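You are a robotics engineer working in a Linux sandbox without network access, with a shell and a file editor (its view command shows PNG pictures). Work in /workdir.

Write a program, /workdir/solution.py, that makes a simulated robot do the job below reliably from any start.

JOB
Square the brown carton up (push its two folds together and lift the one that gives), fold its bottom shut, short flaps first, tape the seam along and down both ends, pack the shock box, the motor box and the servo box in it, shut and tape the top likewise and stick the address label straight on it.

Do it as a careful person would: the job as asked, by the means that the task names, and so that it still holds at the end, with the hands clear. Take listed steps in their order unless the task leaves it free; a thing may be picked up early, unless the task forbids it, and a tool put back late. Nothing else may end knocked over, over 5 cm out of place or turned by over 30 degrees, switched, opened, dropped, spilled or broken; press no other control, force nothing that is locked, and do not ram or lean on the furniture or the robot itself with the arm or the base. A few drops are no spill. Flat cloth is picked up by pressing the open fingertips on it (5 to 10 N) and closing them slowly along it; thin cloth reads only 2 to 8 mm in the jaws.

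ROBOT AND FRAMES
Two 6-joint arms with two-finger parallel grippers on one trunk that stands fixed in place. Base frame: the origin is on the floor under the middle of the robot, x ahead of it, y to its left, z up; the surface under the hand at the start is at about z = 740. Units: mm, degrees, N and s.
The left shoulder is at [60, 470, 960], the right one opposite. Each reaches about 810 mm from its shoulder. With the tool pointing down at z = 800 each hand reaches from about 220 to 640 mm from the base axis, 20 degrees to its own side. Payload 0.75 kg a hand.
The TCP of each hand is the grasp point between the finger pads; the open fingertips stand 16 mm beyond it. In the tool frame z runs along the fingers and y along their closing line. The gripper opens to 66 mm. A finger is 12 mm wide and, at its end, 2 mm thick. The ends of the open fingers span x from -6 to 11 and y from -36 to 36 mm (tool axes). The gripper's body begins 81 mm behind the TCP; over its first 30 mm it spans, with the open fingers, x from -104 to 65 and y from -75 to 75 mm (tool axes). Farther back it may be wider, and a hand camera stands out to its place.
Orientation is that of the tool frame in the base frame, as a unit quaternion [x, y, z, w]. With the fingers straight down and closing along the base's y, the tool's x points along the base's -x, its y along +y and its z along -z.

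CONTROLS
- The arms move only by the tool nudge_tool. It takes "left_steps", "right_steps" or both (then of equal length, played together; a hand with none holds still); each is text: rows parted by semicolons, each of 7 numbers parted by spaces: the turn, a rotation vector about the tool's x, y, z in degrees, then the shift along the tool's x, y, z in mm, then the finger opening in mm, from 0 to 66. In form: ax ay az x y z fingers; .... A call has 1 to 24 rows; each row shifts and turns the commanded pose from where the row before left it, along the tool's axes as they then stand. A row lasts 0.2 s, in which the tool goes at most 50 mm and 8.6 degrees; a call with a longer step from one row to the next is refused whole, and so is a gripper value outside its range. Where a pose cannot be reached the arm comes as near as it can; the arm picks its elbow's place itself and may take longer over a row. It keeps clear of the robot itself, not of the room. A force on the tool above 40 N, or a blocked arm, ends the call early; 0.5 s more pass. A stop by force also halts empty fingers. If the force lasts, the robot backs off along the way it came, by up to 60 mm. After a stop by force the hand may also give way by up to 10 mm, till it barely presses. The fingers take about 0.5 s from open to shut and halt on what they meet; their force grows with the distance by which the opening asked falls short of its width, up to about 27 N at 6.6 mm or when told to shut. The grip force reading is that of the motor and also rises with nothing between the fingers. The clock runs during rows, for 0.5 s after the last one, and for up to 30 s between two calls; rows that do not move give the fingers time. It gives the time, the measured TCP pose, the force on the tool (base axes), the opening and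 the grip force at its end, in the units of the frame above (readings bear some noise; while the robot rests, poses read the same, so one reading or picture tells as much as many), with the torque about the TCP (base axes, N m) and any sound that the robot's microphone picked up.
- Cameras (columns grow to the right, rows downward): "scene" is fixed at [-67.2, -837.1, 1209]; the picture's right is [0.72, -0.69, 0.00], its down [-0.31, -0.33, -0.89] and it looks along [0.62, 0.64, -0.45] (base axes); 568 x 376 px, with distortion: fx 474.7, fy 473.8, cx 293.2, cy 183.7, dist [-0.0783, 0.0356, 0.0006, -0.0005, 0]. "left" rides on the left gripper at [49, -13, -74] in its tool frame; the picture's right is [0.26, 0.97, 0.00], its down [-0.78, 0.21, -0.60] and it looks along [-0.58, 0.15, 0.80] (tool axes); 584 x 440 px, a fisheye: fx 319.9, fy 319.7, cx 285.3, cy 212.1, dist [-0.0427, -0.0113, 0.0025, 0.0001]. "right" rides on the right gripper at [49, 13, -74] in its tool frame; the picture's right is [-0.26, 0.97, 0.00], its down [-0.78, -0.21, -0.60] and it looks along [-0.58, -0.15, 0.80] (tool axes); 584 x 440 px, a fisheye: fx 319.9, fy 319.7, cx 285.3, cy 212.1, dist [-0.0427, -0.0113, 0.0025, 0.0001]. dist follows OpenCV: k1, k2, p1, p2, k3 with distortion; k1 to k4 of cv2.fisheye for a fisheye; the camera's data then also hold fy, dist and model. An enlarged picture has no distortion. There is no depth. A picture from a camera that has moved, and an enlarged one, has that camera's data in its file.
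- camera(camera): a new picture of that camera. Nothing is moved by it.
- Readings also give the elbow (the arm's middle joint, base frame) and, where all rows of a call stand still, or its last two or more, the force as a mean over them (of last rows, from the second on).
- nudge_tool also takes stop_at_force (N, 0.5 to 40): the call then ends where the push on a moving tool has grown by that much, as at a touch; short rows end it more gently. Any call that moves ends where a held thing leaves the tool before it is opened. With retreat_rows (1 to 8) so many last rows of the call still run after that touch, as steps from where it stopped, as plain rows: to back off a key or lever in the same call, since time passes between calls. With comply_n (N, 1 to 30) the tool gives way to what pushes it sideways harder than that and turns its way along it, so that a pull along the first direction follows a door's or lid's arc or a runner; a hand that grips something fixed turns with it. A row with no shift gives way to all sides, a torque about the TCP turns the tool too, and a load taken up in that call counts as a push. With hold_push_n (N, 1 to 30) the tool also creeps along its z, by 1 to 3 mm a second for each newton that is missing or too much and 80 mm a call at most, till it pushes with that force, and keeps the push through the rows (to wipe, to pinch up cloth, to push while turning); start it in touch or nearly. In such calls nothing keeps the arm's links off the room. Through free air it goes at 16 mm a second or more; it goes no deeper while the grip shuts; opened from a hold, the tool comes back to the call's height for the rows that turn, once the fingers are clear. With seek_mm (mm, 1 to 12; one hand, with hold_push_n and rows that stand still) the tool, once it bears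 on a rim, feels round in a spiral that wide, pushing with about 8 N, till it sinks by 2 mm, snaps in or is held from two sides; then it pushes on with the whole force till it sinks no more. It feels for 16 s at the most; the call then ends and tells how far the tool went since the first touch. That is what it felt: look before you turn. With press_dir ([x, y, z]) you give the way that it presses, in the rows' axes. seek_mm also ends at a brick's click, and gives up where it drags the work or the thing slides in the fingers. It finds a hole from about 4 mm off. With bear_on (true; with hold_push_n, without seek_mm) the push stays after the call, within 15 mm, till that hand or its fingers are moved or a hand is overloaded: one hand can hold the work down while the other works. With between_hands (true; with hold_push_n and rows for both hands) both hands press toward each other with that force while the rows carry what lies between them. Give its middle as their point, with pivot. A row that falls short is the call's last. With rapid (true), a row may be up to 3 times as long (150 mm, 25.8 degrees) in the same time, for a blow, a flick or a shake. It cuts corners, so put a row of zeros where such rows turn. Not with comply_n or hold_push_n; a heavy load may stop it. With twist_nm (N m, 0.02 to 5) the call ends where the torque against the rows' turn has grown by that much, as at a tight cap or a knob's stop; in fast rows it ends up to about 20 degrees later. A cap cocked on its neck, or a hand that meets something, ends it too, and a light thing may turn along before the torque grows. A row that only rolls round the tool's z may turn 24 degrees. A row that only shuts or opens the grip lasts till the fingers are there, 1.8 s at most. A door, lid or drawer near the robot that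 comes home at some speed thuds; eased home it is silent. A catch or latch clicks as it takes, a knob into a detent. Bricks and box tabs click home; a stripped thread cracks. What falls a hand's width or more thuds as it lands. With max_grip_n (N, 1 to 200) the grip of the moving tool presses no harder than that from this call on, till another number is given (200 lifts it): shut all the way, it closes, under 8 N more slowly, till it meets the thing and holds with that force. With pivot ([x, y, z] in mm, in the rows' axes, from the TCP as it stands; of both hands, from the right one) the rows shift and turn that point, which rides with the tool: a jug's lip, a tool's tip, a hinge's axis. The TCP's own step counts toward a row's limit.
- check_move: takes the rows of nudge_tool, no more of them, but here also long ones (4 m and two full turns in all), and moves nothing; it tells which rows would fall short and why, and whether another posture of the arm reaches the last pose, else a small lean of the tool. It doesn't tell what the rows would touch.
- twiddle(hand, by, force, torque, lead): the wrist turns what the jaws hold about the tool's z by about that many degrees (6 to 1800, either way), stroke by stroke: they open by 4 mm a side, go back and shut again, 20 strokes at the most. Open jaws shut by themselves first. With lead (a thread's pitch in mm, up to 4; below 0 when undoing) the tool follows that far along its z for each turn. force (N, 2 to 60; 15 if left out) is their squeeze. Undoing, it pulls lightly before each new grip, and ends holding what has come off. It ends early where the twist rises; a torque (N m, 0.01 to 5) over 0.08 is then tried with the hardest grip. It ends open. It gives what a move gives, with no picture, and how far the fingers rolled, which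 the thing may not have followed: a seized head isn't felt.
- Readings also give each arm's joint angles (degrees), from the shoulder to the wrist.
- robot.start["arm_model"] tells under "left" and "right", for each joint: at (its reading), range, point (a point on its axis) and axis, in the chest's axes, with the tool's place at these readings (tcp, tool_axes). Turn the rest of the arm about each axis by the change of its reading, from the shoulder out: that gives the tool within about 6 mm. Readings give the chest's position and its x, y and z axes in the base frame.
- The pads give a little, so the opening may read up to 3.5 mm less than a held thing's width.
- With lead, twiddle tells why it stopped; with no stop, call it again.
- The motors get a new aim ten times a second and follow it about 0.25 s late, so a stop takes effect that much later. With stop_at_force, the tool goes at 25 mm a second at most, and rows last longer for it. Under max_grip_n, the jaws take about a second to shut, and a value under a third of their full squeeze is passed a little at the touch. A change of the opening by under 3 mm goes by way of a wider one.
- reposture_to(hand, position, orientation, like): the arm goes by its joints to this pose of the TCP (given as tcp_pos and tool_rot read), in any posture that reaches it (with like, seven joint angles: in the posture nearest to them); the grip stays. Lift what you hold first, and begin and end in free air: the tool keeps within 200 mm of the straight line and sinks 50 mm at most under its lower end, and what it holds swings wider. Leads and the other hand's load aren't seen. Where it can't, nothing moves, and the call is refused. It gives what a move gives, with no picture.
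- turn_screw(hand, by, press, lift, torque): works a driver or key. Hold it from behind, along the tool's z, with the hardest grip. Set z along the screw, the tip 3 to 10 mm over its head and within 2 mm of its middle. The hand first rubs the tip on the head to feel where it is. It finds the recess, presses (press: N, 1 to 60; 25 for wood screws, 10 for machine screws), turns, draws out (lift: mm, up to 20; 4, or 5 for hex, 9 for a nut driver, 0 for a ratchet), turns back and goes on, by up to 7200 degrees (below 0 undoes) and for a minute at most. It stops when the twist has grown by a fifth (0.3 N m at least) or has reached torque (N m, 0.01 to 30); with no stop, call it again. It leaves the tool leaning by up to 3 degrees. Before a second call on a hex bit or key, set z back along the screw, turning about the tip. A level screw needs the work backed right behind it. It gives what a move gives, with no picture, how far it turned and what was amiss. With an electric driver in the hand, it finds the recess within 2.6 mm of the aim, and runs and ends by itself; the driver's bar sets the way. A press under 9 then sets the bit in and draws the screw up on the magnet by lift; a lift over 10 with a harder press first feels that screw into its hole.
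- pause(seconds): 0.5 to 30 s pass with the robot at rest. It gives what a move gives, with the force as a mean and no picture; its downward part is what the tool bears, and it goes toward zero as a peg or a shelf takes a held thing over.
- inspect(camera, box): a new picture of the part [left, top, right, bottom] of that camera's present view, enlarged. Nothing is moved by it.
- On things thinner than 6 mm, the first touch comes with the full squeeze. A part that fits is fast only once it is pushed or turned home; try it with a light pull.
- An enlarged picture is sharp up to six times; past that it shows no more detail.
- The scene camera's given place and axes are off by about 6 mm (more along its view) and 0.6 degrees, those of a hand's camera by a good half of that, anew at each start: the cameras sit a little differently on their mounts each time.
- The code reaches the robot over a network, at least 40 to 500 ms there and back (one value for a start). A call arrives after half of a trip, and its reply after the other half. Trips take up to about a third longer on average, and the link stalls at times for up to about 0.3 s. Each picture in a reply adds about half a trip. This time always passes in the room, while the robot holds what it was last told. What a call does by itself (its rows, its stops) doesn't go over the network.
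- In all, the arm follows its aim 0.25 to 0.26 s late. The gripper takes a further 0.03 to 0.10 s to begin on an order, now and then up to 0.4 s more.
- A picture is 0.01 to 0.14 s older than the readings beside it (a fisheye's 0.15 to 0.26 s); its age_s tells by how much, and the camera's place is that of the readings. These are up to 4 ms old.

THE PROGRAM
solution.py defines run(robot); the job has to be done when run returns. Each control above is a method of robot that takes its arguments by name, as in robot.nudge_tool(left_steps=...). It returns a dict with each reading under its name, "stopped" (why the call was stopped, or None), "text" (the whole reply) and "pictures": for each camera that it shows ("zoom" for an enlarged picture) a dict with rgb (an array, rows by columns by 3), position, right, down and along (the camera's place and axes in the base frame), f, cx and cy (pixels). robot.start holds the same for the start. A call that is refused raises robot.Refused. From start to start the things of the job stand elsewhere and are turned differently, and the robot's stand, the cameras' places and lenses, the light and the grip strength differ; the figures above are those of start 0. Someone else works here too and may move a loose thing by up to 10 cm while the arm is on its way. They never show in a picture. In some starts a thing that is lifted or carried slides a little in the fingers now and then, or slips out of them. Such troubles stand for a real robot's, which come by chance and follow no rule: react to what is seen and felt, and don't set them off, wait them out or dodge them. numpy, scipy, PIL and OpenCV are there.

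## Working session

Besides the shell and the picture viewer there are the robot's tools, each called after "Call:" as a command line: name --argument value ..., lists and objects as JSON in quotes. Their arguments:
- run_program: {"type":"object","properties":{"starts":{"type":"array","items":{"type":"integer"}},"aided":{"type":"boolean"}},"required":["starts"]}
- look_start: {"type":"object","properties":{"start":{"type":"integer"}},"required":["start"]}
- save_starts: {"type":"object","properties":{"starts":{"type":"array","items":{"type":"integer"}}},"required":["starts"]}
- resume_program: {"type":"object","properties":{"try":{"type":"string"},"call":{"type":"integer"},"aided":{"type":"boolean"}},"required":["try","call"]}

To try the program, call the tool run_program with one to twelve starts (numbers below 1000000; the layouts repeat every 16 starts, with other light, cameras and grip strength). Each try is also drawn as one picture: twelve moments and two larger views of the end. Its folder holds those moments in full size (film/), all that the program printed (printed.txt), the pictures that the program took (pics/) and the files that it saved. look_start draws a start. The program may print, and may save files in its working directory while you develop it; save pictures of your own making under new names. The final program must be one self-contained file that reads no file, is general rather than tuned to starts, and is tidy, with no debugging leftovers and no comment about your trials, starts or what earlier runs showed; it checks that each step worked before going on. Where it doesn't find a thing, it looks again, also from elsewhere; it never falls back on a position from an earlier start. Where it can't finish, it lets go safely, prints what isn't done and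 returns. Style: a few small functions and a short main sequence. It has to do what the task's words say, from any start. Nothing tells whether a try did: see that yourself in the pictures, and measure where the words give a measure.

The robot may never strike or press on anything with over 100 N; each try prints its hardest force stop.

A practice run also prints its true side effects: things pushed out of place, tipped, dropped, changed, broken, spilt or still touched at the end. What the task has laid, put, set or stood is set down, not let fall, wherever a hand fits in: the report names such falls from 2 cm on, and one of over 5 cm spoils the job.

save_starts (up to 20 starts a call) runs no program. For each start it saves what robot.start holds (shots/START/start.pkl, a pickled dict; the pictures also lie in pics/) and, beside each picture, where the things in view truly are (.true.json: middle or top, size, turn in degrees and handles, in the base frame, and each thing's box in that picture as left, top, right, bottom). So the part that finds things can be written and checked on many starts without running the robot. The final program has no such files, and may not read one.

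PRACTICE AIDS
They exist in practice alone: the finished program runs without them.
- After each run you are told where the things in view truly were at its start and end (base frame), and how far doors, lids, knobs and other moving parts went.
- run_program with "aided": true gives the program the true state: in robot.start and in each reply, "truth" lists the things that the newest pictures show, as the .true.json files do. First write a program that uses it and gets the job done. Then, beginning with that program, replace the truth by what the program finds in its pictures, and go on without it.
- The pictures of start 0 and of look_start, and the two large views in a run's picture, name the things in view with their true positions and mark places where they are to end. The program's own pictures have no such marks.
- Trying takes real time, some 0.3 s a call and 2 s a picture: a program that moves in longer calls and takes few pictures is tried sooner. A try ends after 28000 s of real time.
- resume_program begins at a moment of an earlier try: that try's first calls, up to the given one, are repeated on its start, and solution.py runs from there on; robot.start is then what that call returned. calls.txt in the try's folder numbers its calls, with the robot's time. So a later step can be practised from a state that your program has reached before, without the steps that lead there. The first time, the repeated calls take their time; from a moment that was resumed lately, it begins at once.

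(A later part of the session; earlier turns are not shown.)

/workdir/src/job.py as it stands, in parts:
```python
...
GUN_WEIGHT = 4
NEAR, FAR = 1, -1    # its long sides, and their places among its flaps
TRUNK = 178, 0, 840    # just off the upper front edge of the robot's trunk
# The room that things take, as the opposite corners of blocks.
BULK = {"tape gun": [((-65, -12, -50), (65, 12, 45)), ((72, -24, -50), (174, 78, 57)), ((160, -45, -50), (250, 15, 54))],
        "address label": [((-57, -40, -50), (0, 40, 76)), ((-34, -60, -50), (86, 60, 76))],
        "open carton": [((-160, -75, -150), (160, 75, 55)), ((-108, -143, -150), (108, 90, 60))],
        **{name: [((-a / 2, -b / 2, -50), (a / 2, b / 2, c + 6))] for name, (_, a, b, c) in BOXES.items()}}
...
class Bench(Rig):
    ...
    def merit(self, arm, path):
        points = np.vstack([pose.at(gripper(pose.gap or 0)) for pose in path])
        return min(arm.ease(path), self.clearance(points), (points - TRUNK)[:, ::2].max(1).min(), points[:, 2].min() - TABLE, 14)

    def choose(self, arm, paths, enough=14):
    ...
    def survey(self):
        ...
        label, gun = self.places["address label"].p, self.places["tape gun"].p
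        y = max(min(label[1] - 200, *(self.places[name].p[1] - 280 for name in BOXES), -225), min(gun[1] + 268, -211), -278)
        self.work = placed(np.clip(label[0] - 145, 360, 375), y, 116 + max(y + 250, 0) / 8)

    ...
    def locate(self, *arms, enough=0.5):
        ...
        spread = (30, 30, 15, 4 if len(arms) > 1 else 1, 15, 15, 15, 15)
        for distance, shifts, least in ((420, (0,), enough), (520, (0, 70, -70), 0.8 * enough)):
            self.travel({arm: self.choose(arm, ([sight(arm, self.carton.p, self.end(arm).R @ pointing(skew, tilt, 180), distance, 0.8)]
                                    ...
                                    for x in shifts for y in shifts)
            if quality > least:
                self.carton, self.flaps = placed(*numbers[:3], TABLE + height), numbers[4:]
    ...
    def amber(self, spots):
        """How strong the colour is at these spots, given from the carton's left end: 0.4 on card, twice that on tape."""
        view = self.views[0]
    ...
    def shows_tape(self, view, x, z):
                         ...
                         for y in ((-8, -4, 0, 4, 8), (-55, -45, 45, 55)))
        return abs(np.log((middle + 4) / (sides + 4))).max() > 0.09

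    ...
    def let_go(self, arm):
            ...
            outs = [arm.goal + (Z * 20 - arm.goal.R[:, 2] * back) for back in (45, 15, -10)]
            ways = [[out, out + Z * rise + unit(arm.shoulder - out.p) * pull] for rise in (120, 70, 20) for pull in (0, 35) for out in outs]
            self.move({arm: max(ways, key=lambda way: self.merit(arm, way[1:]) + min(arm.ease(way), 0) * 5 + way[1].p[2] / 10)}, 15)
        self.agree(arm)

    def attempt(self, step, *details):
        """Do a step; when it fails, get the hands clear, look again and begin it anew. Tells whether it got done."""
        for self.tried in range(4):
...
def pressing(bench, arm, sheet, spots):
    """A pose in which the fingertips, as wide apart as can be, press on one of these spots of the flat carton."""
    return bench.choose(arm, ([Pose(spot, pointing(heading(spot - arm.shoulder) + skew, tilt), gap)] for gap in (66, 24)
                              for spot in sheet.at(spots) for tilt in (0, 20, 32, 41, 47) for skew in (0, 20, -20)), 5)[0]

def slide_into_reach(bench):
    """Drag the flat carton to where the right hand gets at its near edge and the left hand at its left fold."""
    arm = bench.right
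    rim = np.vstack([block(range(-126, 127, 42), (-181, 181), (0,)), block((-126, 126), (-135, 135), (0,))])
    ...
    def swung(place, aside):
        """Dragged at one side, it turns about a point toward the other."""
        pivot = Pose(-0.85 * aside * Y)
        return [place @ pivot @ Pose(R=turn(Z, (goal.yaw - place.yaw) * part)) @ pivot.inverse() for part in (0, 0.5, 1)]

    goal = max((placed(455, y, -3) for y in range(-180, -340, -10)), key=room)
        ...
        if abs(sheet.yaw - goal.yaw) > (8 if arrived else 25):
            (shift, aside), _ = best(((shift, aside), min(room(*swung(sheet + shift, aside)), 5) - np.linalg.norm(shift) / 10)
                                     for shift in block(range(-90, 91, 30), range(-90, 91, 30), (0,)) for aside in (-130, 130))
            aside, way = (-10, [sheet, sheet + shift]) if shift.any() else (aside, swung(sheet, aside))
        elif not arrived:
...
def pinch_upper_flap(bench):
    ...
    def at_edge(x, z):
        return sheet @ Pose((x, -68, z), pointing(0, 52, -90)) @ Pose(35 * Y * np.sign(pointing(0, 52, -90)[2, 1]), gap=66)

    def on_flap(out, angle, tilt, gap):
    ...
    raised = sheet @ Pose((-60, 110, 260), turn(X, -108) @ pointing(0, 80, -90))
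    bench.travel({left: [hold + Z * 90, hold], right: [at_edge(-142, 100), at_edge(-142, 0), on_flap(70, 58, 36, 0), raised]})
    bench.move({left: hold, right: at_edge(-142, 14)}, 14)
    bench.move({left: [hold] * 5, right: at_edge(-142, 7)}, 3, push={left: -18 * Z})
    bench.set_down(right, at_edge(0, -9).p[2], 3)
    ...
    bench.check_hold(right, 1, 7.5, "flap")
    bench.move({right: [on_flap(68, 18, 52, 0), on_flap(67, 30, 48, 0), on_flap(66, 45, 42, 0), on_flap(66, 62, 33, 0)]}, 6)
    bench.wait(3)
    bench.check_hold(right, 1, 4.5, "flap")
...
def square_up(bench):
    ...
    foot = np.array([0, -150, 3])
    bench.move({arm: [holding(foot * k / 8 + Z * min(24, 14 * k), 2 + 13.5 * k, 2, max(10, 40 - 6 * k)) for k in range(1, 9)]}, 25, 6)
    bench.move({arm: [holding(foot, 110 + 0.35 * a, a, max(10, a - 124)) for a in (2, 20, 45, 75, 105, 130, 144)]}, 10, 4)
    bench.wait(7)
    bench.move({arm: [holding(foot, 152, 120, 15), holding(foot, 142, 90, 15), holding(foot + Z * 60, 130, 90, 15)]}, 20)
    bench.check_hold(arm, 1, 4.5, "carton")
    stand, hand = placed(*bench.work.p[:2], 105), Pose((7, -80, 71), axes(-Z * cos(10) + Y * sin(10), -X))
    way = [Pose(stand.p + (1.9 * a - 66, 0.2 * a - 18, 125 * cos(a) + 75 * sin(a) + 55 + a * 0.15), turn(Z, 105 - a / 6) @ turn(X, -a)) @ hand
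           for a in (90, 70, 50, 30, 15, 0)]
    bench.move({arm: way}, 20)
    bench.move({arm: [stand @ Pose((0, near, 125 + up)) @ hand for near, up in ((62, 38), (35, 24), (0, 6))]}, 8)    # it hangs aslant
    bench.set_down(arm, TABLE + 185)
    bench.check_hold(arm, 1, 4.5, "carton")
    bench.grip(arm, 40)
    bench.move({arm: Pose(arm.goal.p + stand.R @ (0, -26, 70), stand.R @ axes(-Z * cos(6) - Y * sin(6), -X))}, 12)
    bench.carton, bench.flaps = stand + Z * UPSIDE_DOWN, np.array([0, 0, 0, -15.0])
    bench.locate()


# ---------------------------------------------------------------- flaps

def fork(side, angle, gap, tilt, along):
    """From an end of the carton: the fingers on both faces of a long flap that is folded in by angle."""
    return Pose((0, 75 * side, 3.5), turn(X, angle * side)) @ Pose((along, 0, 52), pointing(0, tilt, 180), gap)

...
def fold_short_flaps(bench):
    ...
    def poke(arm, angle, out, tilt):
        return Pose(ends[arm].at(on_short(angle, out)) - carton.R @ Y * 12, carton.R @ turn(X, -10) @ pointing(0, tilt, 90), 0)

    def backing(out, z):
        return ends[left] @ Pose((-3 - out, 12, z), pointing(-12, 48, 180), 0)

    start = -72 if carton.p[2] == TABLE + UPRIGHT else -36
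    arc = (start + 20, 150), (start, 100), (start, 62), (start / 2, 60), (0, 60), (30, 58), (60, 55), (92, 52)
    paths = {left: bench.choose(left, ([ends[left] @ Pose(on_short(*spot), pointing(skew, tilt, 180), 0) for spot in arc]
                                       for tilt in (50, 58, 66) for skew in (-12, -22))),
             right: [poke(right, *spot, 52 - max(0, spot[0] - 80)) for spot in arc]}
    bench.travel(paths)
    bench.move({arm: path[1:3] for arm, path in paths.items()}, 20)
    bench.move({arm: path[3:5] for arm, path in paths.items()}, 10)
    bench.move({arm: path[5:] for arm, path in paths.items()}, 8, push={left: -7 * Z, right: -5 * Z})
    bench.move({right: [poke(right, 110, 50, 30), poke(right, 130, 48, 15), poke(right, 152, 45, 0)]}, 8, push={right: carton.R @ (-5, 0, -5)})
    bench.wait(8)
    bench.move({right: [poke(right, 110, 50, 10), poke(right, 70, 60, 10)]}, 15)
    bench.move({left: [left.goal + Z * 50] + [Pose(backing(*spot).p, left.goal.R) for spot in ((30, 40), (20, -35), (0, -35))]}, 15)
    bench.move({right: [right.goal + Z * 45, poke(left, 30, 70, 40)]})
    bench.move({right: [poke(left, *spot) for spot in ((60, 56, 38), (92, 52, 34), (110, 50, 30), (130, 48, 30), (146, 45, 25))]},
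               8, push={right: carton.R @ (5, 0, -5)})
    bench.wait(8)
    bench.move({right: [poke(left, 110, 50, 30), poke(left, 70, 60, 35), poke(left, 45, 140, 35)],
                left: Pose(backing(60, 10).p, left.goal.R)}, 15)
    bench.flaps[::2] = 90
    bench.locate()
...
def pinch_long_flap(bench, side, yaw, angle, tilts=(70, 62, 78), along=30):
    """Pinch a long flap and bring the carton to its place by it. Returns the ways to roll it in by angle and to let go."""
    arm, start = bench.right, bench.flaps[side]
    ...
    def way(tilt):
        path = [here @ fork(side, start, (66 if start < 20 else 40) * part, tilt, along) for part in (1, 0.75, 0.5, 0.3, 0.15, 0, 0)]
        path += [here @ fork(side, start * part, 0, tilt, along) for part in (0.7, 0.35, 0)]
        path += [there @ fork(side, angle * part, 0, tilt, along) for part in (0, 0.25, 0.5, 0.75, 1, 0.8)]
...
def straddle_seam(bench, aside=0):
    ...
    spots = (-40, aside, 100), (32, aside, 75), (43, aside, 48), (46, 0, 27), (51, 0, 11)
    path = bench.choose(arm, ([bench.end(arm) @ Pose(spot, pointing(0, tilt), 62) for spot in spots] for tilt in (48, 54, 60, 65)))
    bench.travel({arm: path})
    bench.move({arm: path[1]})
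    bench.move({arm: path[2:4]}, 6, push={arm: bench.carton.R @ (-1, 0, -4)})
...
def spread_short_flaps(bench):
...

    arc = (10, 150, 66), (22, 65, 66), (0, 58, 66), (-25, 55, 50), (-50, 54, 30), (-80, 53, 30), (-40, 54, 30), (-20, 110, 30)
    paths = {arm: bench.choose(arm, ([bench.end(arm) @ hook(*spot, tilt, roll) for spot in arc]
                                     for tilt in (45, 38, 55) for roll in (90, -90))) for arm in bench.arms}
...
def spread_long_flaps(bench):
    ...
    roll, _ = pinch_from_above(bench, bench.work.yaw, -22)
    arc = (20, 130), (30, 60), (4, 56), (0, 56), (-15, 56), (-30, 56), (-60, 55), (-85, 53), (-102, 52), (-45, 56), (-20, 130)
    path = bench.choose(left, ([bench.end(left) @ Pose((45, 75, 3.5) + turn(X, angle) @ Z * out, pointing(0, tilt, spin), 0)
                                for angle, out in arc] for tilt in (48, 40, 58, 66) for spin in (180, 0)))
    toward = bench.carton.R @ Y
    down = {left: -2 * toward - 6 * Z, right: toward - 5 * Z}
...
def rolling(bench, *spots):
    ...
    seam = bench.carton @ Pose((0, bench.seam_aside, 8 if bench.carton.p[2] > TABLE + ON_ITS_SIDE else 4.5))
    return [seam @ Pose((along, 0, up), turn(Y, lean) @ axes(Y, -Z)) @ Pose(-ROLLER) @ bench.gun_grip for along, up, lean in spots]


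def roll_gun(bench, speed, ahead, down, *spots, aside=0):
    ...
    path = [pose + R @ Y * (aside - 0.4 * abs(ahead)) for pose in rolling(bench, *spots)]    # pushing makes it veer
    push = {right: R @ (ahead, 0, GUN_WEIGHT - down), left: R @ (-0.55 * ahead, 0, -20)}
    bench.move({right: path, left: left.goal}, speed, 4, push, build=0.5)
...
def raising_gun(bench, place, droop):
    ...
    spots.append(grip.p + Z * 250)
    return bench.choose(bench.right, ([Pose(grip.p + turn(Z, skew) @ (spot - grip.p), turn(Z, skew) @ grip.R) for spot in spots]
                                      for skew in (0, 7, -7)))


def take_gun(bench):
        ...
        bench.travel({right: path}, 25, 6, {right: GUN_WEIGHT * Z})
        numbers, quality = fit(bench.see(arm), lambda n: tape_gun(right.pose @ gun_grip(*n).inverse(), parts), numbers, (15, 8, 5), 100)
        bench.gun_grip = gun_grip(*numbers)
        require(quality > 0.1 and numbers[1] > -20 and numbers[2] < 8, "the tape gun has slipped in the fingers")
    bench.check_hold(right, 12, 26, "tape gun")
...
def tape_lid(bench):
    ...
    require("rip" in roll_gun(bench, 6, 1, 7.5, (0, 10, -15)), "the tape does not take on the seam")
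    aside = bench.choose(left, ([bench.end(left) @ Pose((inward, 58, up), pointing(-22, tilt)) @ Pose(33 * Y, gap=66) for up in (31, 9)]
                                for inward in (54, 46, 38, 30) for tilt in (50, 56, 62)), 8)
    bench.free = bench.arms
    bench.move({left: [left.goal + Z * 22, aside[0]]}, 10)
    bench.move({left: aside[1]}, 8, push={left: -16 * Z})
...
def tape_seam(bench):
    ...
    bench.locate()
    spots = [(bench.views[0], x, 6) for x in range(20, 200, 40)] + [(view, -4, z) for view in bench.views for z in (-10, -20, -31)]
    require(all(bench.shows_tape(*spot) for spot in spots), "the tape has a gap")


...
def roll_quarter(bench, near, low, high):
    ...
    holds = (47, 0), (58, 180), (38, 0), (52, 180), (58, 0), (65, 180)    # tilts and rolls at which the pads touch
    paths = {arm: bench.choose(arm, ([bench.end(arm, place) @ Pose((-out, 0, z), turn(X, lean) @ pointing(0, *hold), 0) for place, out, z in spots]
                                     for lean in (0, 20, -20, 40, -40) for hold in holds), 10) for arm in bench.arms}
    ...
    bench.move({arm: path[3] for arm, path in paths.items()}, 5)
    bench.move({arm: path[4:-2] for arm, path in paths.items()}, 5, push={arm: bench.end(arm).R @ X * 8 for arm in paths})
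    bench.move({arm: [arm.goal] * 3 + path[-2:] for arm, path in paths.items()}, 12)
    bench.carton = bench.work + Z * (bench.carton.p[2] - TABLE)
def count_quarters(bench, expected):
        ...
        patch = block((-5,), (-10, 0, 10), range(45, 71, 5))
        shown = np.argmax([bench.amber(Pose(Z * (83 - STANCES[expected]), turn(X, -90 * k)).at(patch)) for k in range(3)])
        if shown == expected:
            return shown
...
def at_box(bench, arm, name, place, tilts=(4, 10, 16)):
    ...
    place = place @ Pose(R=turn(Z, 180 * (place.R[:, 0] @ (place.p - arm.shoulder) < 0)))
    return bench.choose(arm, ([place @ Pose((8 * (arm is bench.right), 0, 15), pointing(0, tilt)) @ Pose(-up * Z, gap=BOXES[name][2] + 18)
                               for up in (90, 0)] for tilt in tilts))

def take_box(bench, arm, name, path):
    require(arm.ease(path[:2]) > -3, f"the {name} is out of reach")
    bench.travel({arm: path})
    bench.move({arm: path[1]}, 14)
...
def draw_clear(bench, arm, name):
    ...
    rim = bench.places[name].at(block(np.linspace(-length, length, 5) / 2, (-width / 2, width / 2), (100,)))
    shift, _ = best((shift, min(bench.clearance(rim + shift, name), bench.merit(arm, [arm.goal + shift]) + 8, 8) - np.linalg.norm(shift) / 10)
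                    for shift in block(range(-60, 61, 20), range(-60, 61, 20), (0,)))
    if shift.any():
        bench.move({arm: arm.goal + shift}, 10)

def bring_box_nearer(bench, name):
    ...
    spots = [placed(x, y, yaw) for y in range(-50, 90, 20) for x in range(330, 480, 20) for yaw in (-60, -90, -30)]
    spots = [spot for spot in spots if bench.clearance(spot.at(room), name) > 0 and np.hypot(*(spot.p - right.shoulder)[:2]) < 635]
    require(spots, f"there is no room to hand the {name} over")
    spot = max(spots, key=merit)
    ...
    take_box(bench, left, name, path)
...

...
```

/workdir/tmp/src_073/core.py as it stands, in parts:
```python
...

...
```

```bash
cd /workdir; cp -r src tmp/src_pre074; cat > tmp/e.py <<'E'
import sys; sys.path.insert(0,'tools')
from ed import edit
edit('src/core.py',
'''            self.robot.reposture_to(hand=arm.name, position=arm.sent.p.tolist(), like=np.insert(arm.angles, 2, 0).tolist(),
                                    orientation=Rotation.from_matrix(arm.sent.R).as_quat().tolist())
''','''            self.robot.reposture_to(hand=arm.name, position=arm.sent.p.tolist(),
                                    orientation=Rotation.from_matrix(arm.sent.R).as_quat().tolist(),
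                                    like=np.insert(arm.angles, 2, 0).tolist())
''',
'import contextlib\n','"""Erect a carton, tape its bottom, pack three boxes in it, tape its top and label it."""\nimport contextlib\n')
edit('src/vision.py',
'''           "red": (-22, 10, 0.55, 3), "purple": (35, 85, 0.25, 3), "blue": (110, 165, 0.3, 3), "green": (-175, -115, 0.27, 3)}
''','''           "red": (-22, 10, 0.55, 3), "purple": (35, 85, 0.25, 3), "blue": (110, 165, 0.3, 3),
           "green": (-175, -115, 0.27, 3)}
''',
'''    return numbers, (left < 3).sum() / (len(left) + 20) * filled.sum() / (len(filled) + 0.1)
''','''    return numbers, (left < 3).sum() / (len(left) + 20) * filled.sum() / (len(filled) + 0.1)
''',
'''        out = np.maximum(abs(dx * cos(yaw) + dy * sin(yaw)) - length / 2, abs(dy * cos(yaw) - dx * sin(yaw)) - width / 2)
''','''        along, across = dx * cos(yaw) + dy * sin(yaw), dy * cos(yaw) - dx * sin(yaw)
        out = np.maximum(abs(along) - length / 2, abs(across) - width / 2)
''',
'''"""Numbers: how far the label's held end lies ahead of and beside hand, its yaw, and the droop of its free thirds."""''',
'''"""Numbers: how far the label's held end lies ahead of and beside hand, its yaw, and its free thirds' droop."""''',
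'''    points = np.array([[(x, aside + slope * (x + 60) / 190, 6) for x in range(-95, 91, 6)] for aside, slope, _ in lines])
''','''    points = np.array([[(x, y + slope * (x + 60) / 190, 6) for x in range(-95, 91, 6)] for y, slope, _ in lines])
''',
'''    return best(fit(views, lambda n: tape_gun(placed(*n, TABLE + 29)), (x, y, yaw + more), (20, 20, 15)) for more in (0, 180))
''','''    return best(fit(views, lambda n: tape_gun(placed(*n, TABLE + 29)), (x, y, yaw + more), (20, 20, 15))
                for more in (0, 180))
''',
'''    return best(fit(views, lambda n: {colour: [placed(*n).at(solid)]}, (x, y, yaw + more), (20, 20, 40)) for more in (0, 60, -60))
''','''    return best(fit(views, lambda n: {colour: [placed(*n).at(solid)]}, (x, y, yaw + more), (20, 20, 40))
                for more in (0, 60, -60))
''')
edit('src/job.py',
'''NEAR, FAR = 1, -1    # its long sides, and their places among its flaps''','''NEAR, FAR = 1, -1    # the carton's long sides, and their places among its flaps''',
'''BULK = {"tape gun": [((-65, -12, -50), (65, 12, 45)), ((72, -24, -50), (174, 78, 57)), ((160, -45, -50), (250, 15, 54))],
''','''BULK = {"tape gun": [((-65, -12, -50), (65, 12, 45)), ((72, -24, -50), (174, 78, 57)),
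                     ((160, -45, -50), (250, 15, 54))],
''',
'''        return min(arm.ease(path), self.clearance(points), (points - TRUNK)[:, ::2].max(1).min(), points[:, 2].min() - TABLE, 14)
''','''        off_trunk, off_table = (points - TRUNK)[:, ::2].max(1).min(), points[:, 2].min() - TABLE
        return min(arm.ease(path), self.clearance(points), off_trunk, off_table, 14)
''',
'''        y = max(min(label[1] - 200, *(self.places[name].p[1] - 280 for name in BOXES), -225), min(gun[1] + 268, -211), -278)
''','''        y = min(label[1] - 200, *(self.places[name].p[1] - 280 for name in BOXES), -225)
        y = max(y, min(gun[1] + 268, -211), -278)
''',
('''        for distance, shifts, least in ((420''','''            if quality > least:'''),
'''
        def looks(arm, distance):
            return ([sight(arm, self.carton.p, self.end(arm).R @ pointing(skew, tilt, 180), distance, 0.8)]
                    for tilt in (66, 74, 58) for skew in (0, -15, 15, -30, -45))

        for distance, shifts, least in ((420, (0,), enough), (520, (0, 70, -70), 0.8 * enough)):
            self.travel({arm: self.choose(arm, looks(arm, distance)) for arm in arms})
            views, model = self.see(*arms), functools.partial(standing_carton, height=height)
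            numbers, quality = best(fit(views, model, guess + np.r_[x, y, np.zeros(6)], spread, 60)
                                    for x in shifts for y in shifts)
''',
('''        """How strong the colour is at these spots''','''        return abs(np.log((middle'''),
'''        """The colour's strength at these spots, given from the carton's left end: 0.4 on card, twice that on tape."""
        view = self.views[0]
        return np.median(view.sample(view.strength, self.end(self.left).at(spots)[None]))

    def shows_tape(self, view, x, z):
        """Whether the carton's middle line, so far from the end in view and so high, differs from the card by it."""
        end, heights = self.end(view.arm), (z - 2, z, z + 2)
        middle, sides = (np.median(view.sample(view.rgb, end.at(block((x,), y, heights))[None])[0], 0)
                         for y in ((-8, -4, 0, 4, 8), (-55, -45, 45, 55)))
''',
('''            ways = [[out, out + Z * rise''','''        self.agree(arm)

    def attempt'''),
'''            ways = [[out, out + Z * rise + unit(arm.shoulder - out.p) * pull]
                    for rise in (120, 70, 20) for pull in (0, 35) for out in outs]
            way, _ = best((way, self.merit(arm, way[1:]) + min(arm.ease(way), 0) * 5 + way[1].p[2] / 10)
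                          for way in ways)
            self.move({arm: way}, 15)
''',
('''    return bench.choose(arm, ([Pose(spot, pointing(heading(spot - arm.shoulder)''','''

def slide_into_reach'''),
'''    poses = ([Pose(spot, pointing(heading(spot - arm.shoulder) + skew, tilt), gap)]
             for gap in (66, 24) for spot in sheet.at(spots) for tilt in (0, 20, 32, 41, 47) for skew in (0, 20, -20))
    return bench.choose(arm, poses, 5)[0]
''',
'''        pivot = Pose(-0.85 * aside * Y)
        return [place @ pivot @ Pose(R=turn(Z, (goal.yaw - place.yaw) * part)) @ pivot.inverse() for part in (0, 0.5, 1)]
''','''        pivot, angle = Pose(-0.85 * aside * Y), goal.yaw - place.yaw
        return [place @ pivot @ Pose(R=turn(Z, angle * part)) @ pivot.inverse() for part in (0, 0.5, 1)]

    def worth(shift, aside):
        return min(room(*swung(sheet + shift, aside)), 5) - np.linalg.norm(shift) / 10
''',
('''            (shift, aside), _ = best(''','''            aside, way = (-10, [sheet, sheet + shift])'''),
'''            shifts = block(range(-90, 91, 30), range(-90, 91, 30), (0,))
            (shift, aside), _ = best(((shift, aside), worth(shift, aside)) for shift in shifts for aside in (-130, 130))
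''',
'''        return sheet @ Pose((x, -68, z), pointing(0, 52, -90)) @ Pose(35 * Y * np.sign(pointing(0, 52, -90)[2, 1]), gap=66)
''','''        R = pointing(0, 52, -90)
        return sheet @ Pose((x, -68, z), R) @ Pose(35 * Y * np.sign(R[2, 1]), gap=66)
''',
'''    bench.travel({left: [hold + Z * 90, hold], right: [at_edge(-142, 100), at_edge(-142, 0), on_flap(70, 58, 36, 0), raised]})
''','''    bench.travel({left: [hold + Z * 90, hold],
                  right: [at_edge(-142, 100), at_edge(-142, 0), on_flap(70, 58, 36, 0), raised]})
''',
'''    bench.move({right: [on_flap(68, 18, 52, 0), on_flap(67, 30, 48, 0), on_flap(66, 45, 42, 0), on_flap(66, 62, 33, 0)]}, 6)
''','''    bench.move({right: [on_flap(*spot, 0) for spot in ((68, 18, 52), (67, 30, 48), (66, 45, 42), (66, 62, 33))]}, 6)
''',
('''    bench.move({arm: [holding(foot * k / 8''','''    bench.set_down(arm, TABLE + 185)'''),
'''    bench.move({arm: [holding(foot * k / 8 + Z * min(24, 14 * k), 2 + 13.5 * k, 2, max(10, 40 - 6 * k))
                      for k in range(1, 9)]}, 25, 6)
    bench.move({arm: [holding(foot, 110 + 0.35 * a, a, max(10, a - 124))
                      for a in (2, 20, 45, 75, 105, 130, 144)]}, 10, 4)
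    bench.wait(7)
    bench.move({arm: [holding(foot, 152, 120, 15), holding(foot, 142, 90, 15),
                      holding(foot + Z * 60, 130, 90, 15)]}, 20)
    bench.check_hold(arm, 1, 4.5, "carton")
    stand_on_end(bench)


def stand_on_end(bench):
    """Turn the tube, which hangs aslant from the right hand, upright and set it down."""
    arm, stand = bench.right, placed(*bench.work.p[:2], 105)
    hand = Pose((7, -80, 71), axes(-Z * cos(10) + Y * sin(10), -X))

    def tipped(a):
        shift = 1.9 * a - 66, 0.2 * a - 18, 125 * cos(a) + 75 * sin(a) + 55 + a * 0.15
        return Pose(stand.p + shift, turn(Z, 105 - a / 6) @ turn(X, -a)) @ hand

    bench.move({arm: [tipped(a) for a in (90, 70, 50, 30, 15, 0)]}, 20)
    bench.move({arm: [stand @ Pose((0, near, 125 + up)) @ hand for near, up in ((62, 38), (35, 24), (0, 6))]}, 8)
''',
'''    paths = {left: bench.choose(left, ([ends[left] @ Pose(on_short(*spot), pointing(skew, tilt, 180), 0) for spot in arc]
                                       for tilt in (50, 58, 66) for skew in (-12, -22))),
''','''    paths = {left: bench.choose(left, ([ends[left] @ Pose(on_short(*spot), pointing(skew, tilt, 180), 0)
                                        for spot in arc] for tilt in (50, 58, 66) for skew in (-12, -22))),
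''',
'''        return Pose(ends[arm].at(on_short(angle, out)) - carton.R @ Y * 12, carton.R @ turn(X, -10) @ pointing(0, tilt, 90), 0)
''','''        spot = ends[arm].at(on_short(angle, out)) - carton.R @ Y * 12
        return Pose(spot, carton.R @ turn(X, -10) @ pointing(0, tilt, 90), 0)
''',
'''    bench.move({right: [poke(right, 110, 50, 30), poke(right, 130, 48, 15), poke(right, 152, 45, 0)]}, 8, push={right: carton.R @ (-5, 0, -5)})
''','''    bench.move({right: [poke(right, 110, 50, 30), poke(right, 130, 48, 15), poke(right, 152, 45, 0)]}, 8,
               push={right: carton.R @ (-5, 0, -5)})
''',
'''    bench.move({left: [left.goal + Z * 50] + [Pose(backing(*spot).p, left.goal.R) for spot in ((30, 40), (20, -35), (0, -35))]}, 15)
''','''    bench.move({left: [left.goal + Z * 50, backing(30, 40), backing(20, -35), backing(0, -35)]}, 15)
''',
'''        return ends[left] @ Pose((-3 - out, 12, z), pointing(-12, 48, 180), 0)
''','''        return Pose(ends[left].at((-3 - out, 12, z)), left.goal.R)
''',
'''    bench.move({right: [poke(left, *spot) for spot in ((60, 56, 38), (92, 52, 34), (110, 50, 30), (130, 48, 30), (146, 45, 25))]},
               8, push={right: carton.R @ (5, 0, -5)})
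''','''    arc = (60, 56, 38), (92, 52, 34), (110, 50, 30), (130, 48, 30), (146, 45, 25)
    bench.move({right: [poke(left, *spot) for spot in arc]}, 8, push={right: carton.R @ (5, 0, -5)})
''',
'''                left: Pose(backing(60, 10).p, left.goal.R)}, 15)
''','''                left: backing(60, 10)}, 15)
''',
'''"""Pinch a long flap and bring the carton to its place by it. Returns the ways to roll it in by angle and to let go."""''',
'''"""Pinch a long flap and bring the carton to its place by it. Returns the ways to roll it in and to let go."""''',
'''        path = [here @ fork(side, start, (66 if start < 20 else 40) * part, tilt, along) for part in (1, 0.75, 0.5, 0.3, 0.15, 0, 0)]
''','''        gap = 66 if start < 20 else 40
        path = [here @ fork(side, start, gap * part, tilt, along) for part in (1, 0.75, 0.5, 0.3, 0.15, 0, 0)]
''',
'''    path = bench.choose(arm, ([bench.end(arm) @ Pose(spot, pointing(0, tilt), 62) for spot in spots] for tilt in (48, 54, 60, 65)))
''','''    path = bench.choose(arm, ([bench.end(arm) @ Pose(spot, pointing(0, tilt), 62) for spot in spots]
                              for tilt in (48, 54, 60, 65)))
''',
'''    arc = (10, 150, 66), (22, 65, 66), (0, 58, 66), (-25, 55, 50), (-50, 54, 30), (-80, 53, 30), (-40, 54, 30), (-20, 110, 30)
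''','''    arc = ((10, 150, 66), (22, 65, 66), (0, 58, 66), (-25, 55, 50), (-50, 54, 30), (-80, 53, 30),
           (-40, 54, 30), (-20, 110, 30))
''',
('''    arc = (20, 130), (30, 60), (4, 56)''','''    toward = bench.carton.R @ Y'''),
'''    arc = ((20, 130), (30, 60), (4, 56), (0, 56), (-15, 56), (-30, 56), (-60, 55), (-85, 53), (-102, 52),
           (-45, 56), (-20, 130))
    spots = [(45, 75, 3.5) + turn(X, angle) @ Z * out for angle, out in arc]
    path = bench.choose(left, ([bench.end(left) @ Pose(spot, pointing(0, tilt, spin), 0) for spot in spots]
                               for tilt in (48, 40, 58, 66) for spin in (180, 0)))
''',
'''    return [seam @ Pose((along, 0, up), turn(Y, lean) @ axes(Y, -Z)) @ Pose(-ROLLER) @ bench.gun_grip for along, up, lean in spots]
''','''    hand = Pose(-ROLLER) @ bench.gun_grip
    return [seam @ Pose((along, 0, up), turn(Y, lean) @ axes(Y, -Z)) @ hand for along, up, lean in spots]
''',
'''left: R @ (-0.55 * ahead, 0, -20)}''','''left: R @ (-0.55 * ahead, 0, -24 if ahead < 0 else -20)}''',
'''        numbers, quality = fit(bench.see(arm), lambda n: tape_gun(right.pose @ gun_grip(*n).inverse(), parts), numbers, (15, 8, 5), 100)
''','''        numbers, quality = fit(bench.see(arm), lambda n: tape_gun(right.pose @ gun_grip(*n).inverse(), parts),
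                               numbers, (15, 8, 5), 100)
''',
'''    return bench.choose(bench.right, ([Pose(grip.p + turn(Z, skew) @ (spot - grip.p), turn(Z, skew) @ grip.R) for spot in spots]
                                      for skew in (0, 7, -7)))
''','''    return bench.choose(bench.right, ([Pose(grip.p + turn(Z, skew) @ (spot - grip.p), turn(Z, skew) @ grip.R)
                                       for spot in spots] for skew in (0, 7, -7)))
''',
('''    aside = bench.choose(left, ([bench.end(left) @ Pose((inward''','''    bench.free = bench.arms
    bench.move({left: [left.goal + Z * 22'''),
'''    holds = ([bench.end(left) @ Pose((inward, 58, up), pointing(-22, tilt)) @ Pose(33 * Y, gap=66) for up in (31, 9)]
             for inward in (54, 46, 38, 34, 30) for tilt in (50, 56, 62, 64))
    aside = bench.choose(left, holds, 5)
''',
('''    paths = {arm: bench.choose(arm, ([bench.end(arm, place) @ Pose((-out''','''    bench.travel(paths)
    bench.move({arm: path[1:3] for arm, path in paths.items()}, 15)'''),
'''    hands = [turn(X, lean) @ pointing(0, *hold) for lean in (0, 20, -20, 40, -40) for hold in holds]
    paths = {arm: bench.choose(arm, ([bench.end(arm, place) @ Pose((-out, 0, z), R, 0) for place, out, z in spots]
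                                     for R in hands), 10) for arm in bench.arms}
''',
'''    bench.move({arm: path[4:-2] for arm, path in paths.items()}, 5, push={arm: bench.end(arm).R @ X * 8 for arm in paths})
''','''    squeeze = {arm: bench.end(arm).R @ X * 8 for arm in paths}
    bench.move({arm: path[4:-2] for arm, path in paths.items()}, 5, push=squeeze)
''',
'''    spots = [(bench.views[0], x, 6) for x in range(20, 200, 40)] + [(view, -4, z) for view in bench.views for z in (-10, -20, -31)]
''','''    spots = [(bench.views[0], x, 6) for x in range(20, 200, 40)]
    spots += [(view, -4, z) for view in bench.views for z in (-10, -20, -31)]
''',
'''        shown = np.argmax([bench.amber(Pose(Z * (83 - STANCES[expected]), turn(X, -90 * k)).at(patch)) for k in range(3)])
''','''        middle = Z * (83 - STANCES[expected])
        shown = np.argmax([bench.amber(Pose(middle, turn(X, -90 * k)).at(patch)) for k in range(3)])
''',
('''    return bench.choose(arm, ([place @ Pose((8 * (arm is bench.right), 0, 15)''','''

def take_box'''),
'''    spot, gap = (8 * (arm is bench.right), 0, 15), BOXES[name][2] + 18
    return bench.choose(arm, ([place @ Pose(spot, pointing(0, tilt)) @ Pose(-up * Z, gap=gap) for up in (90, 0)]
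                              for tilt in tilts))
''',
('''    shift, _ = best((shift, min(bench.clearance(rim + shift, name)''','''    if shift.any():
        bench.move({arm: arm.goal + shift}, 10)'''),
'''
    def worth(shift):
        room = min(bench.clearance(rim + shift, name), bench.merit(arm, [arm.goal + shift]) + 8, 8)
        return room - np.linalg.norm(shift) / 10

    shift = max(block(range(-60, 61, 20), range(-60, 61, 20), (0,)), key=worth)
''',
'''    spots = [spot for spot in spots if bench.clearance(spot.at(room), name) > 0 and np.hypot(*(spot.p - right.shoulder)[:2]) < 635]
''','''    spots = [spot for spot in spots
             if bench.clearance(spot.at(room), name) > 0 and np.hypot(*(spot.p - right.shoulder)[:2]) < 635]
''',
'''    path = bench.choose(left, (at_box(bench, left, name, place, [tilt]) + at_box(bench, left, name, spot, [tilt]) for tilt in (12, 20, 28)))
''','''    path = bench.choose(left, (at_box(bench, left, name, place, [tilt]) + at_box(bench, left, name, spot, [tilt])
                               for tilt in (12, 20, 28)))
''',
('''    peel = (-100, 100, 40)''','''                               for skew in (0, -20, 20, -32) for roll in (90, -90)))'''),
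'''    peel = ((-100, 100, 40), (-85, 0, 40), (-47, 0, 40), (-47, 0, 20), (-47, 0, 0), (-47, 0, 0),
            (-44, 30, 0), (-35, 70, 0), (-35, 150, 0))
    lay = (-28, 120, 0), (-28, 55, 0), (-36, 40, 3), (-43, 20, 7), (-46, 5, 10)
    hands = [pointing(skew, 77, roll) for skew in (0, -20, 20, -32) for roll in (90, -90)]
    path = bench.choose(left, ([feeder @ Pose((x, 0, 75 + z), R, gap) for x, z, gap in peel]
                               + [top @ Pose((x, 0, z), turn(Y, dip) @ R, 0) for x, z, dip in lay] for R in hands))
@@''',
'''@@                               for skew in (0, -20, 20, -32) for roll in (90, -90)))
''','',
'''    numbers, quality = fit(bench.see(right), lambda n: hanging_label(top @ Pose((-28, 0, 117)), n), (-10, 0, 0, 20, 30), (6, 6, 8, 20, 20), 20)
''','''    numbers, quality = fit(bench.see(right), lambda n: hanging_label(top @ Pose((-28, 0, 117)), n),
                           (-10, 0, 0, 20, 30), (6, 6, 8, 20, 20), 20)
''')
E
python3 tmp/e.py; awk 'length>120 {print FILENAME":"FNR": "$0}' src/core.py src/vision.py src/job.py; python3 tools/mk.py :; time GAM=53 python3 tools/dry.py | cut -c1-200 | grep -v "^pack:"
```

```text
0:W-267,1179s,468  1:W-225,1173s,459  2:W-225,1190s,469  3:W-278,1142s,451  4:W-225,1199s,471  5:W-262,1161s,456  6:W-211,1190s,467  7:W-230,1225s,484  8:W-225,1191s,469  9:W-211,1193s,468  10:W-225,1
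stick_label:1363 0 | L/merit=0:0 15:1;
bend_long_f:982 fold_long_f:1013 841 | R/rail/gun=9:0;
fold_long_f:1013 841 | R/rail/gun=9:0;
bend_long_f:982 fold_long_f:1017 841 | R/rail/gun=9:5;
fold_long_f:1020 841 | R/rail/gun=9:5;
pressing:772 pinch_upper_flap:820 0 | L/merit=15:0;
pinch_upper:832 square_up:854 None | L/finger/motor=15:1; L/LIMIT=[ 69 69 42 -39 30 53]@15;
pinch_upper:833 square_up:854 None | L/LIMIT=[ 69 69 46 -38 31 53]@15; L/finger/motor=15:1;
pinch_upper:846 square_up:854 None | L/LIMIT=[ 69 69 45 -38 31 53]@15; L/finger/motor=15:1;
stick_label:1376 841 | L/LIMIT=[ 56 68 51 71 -37 33]@15;
[ 517. -323.] 45
[ 457. -263.] 45
[ 373. -295.] -3
[ 455. -290.] -3

real	2m19.345s
user	4m33.662s
sys	0m0.252s
```

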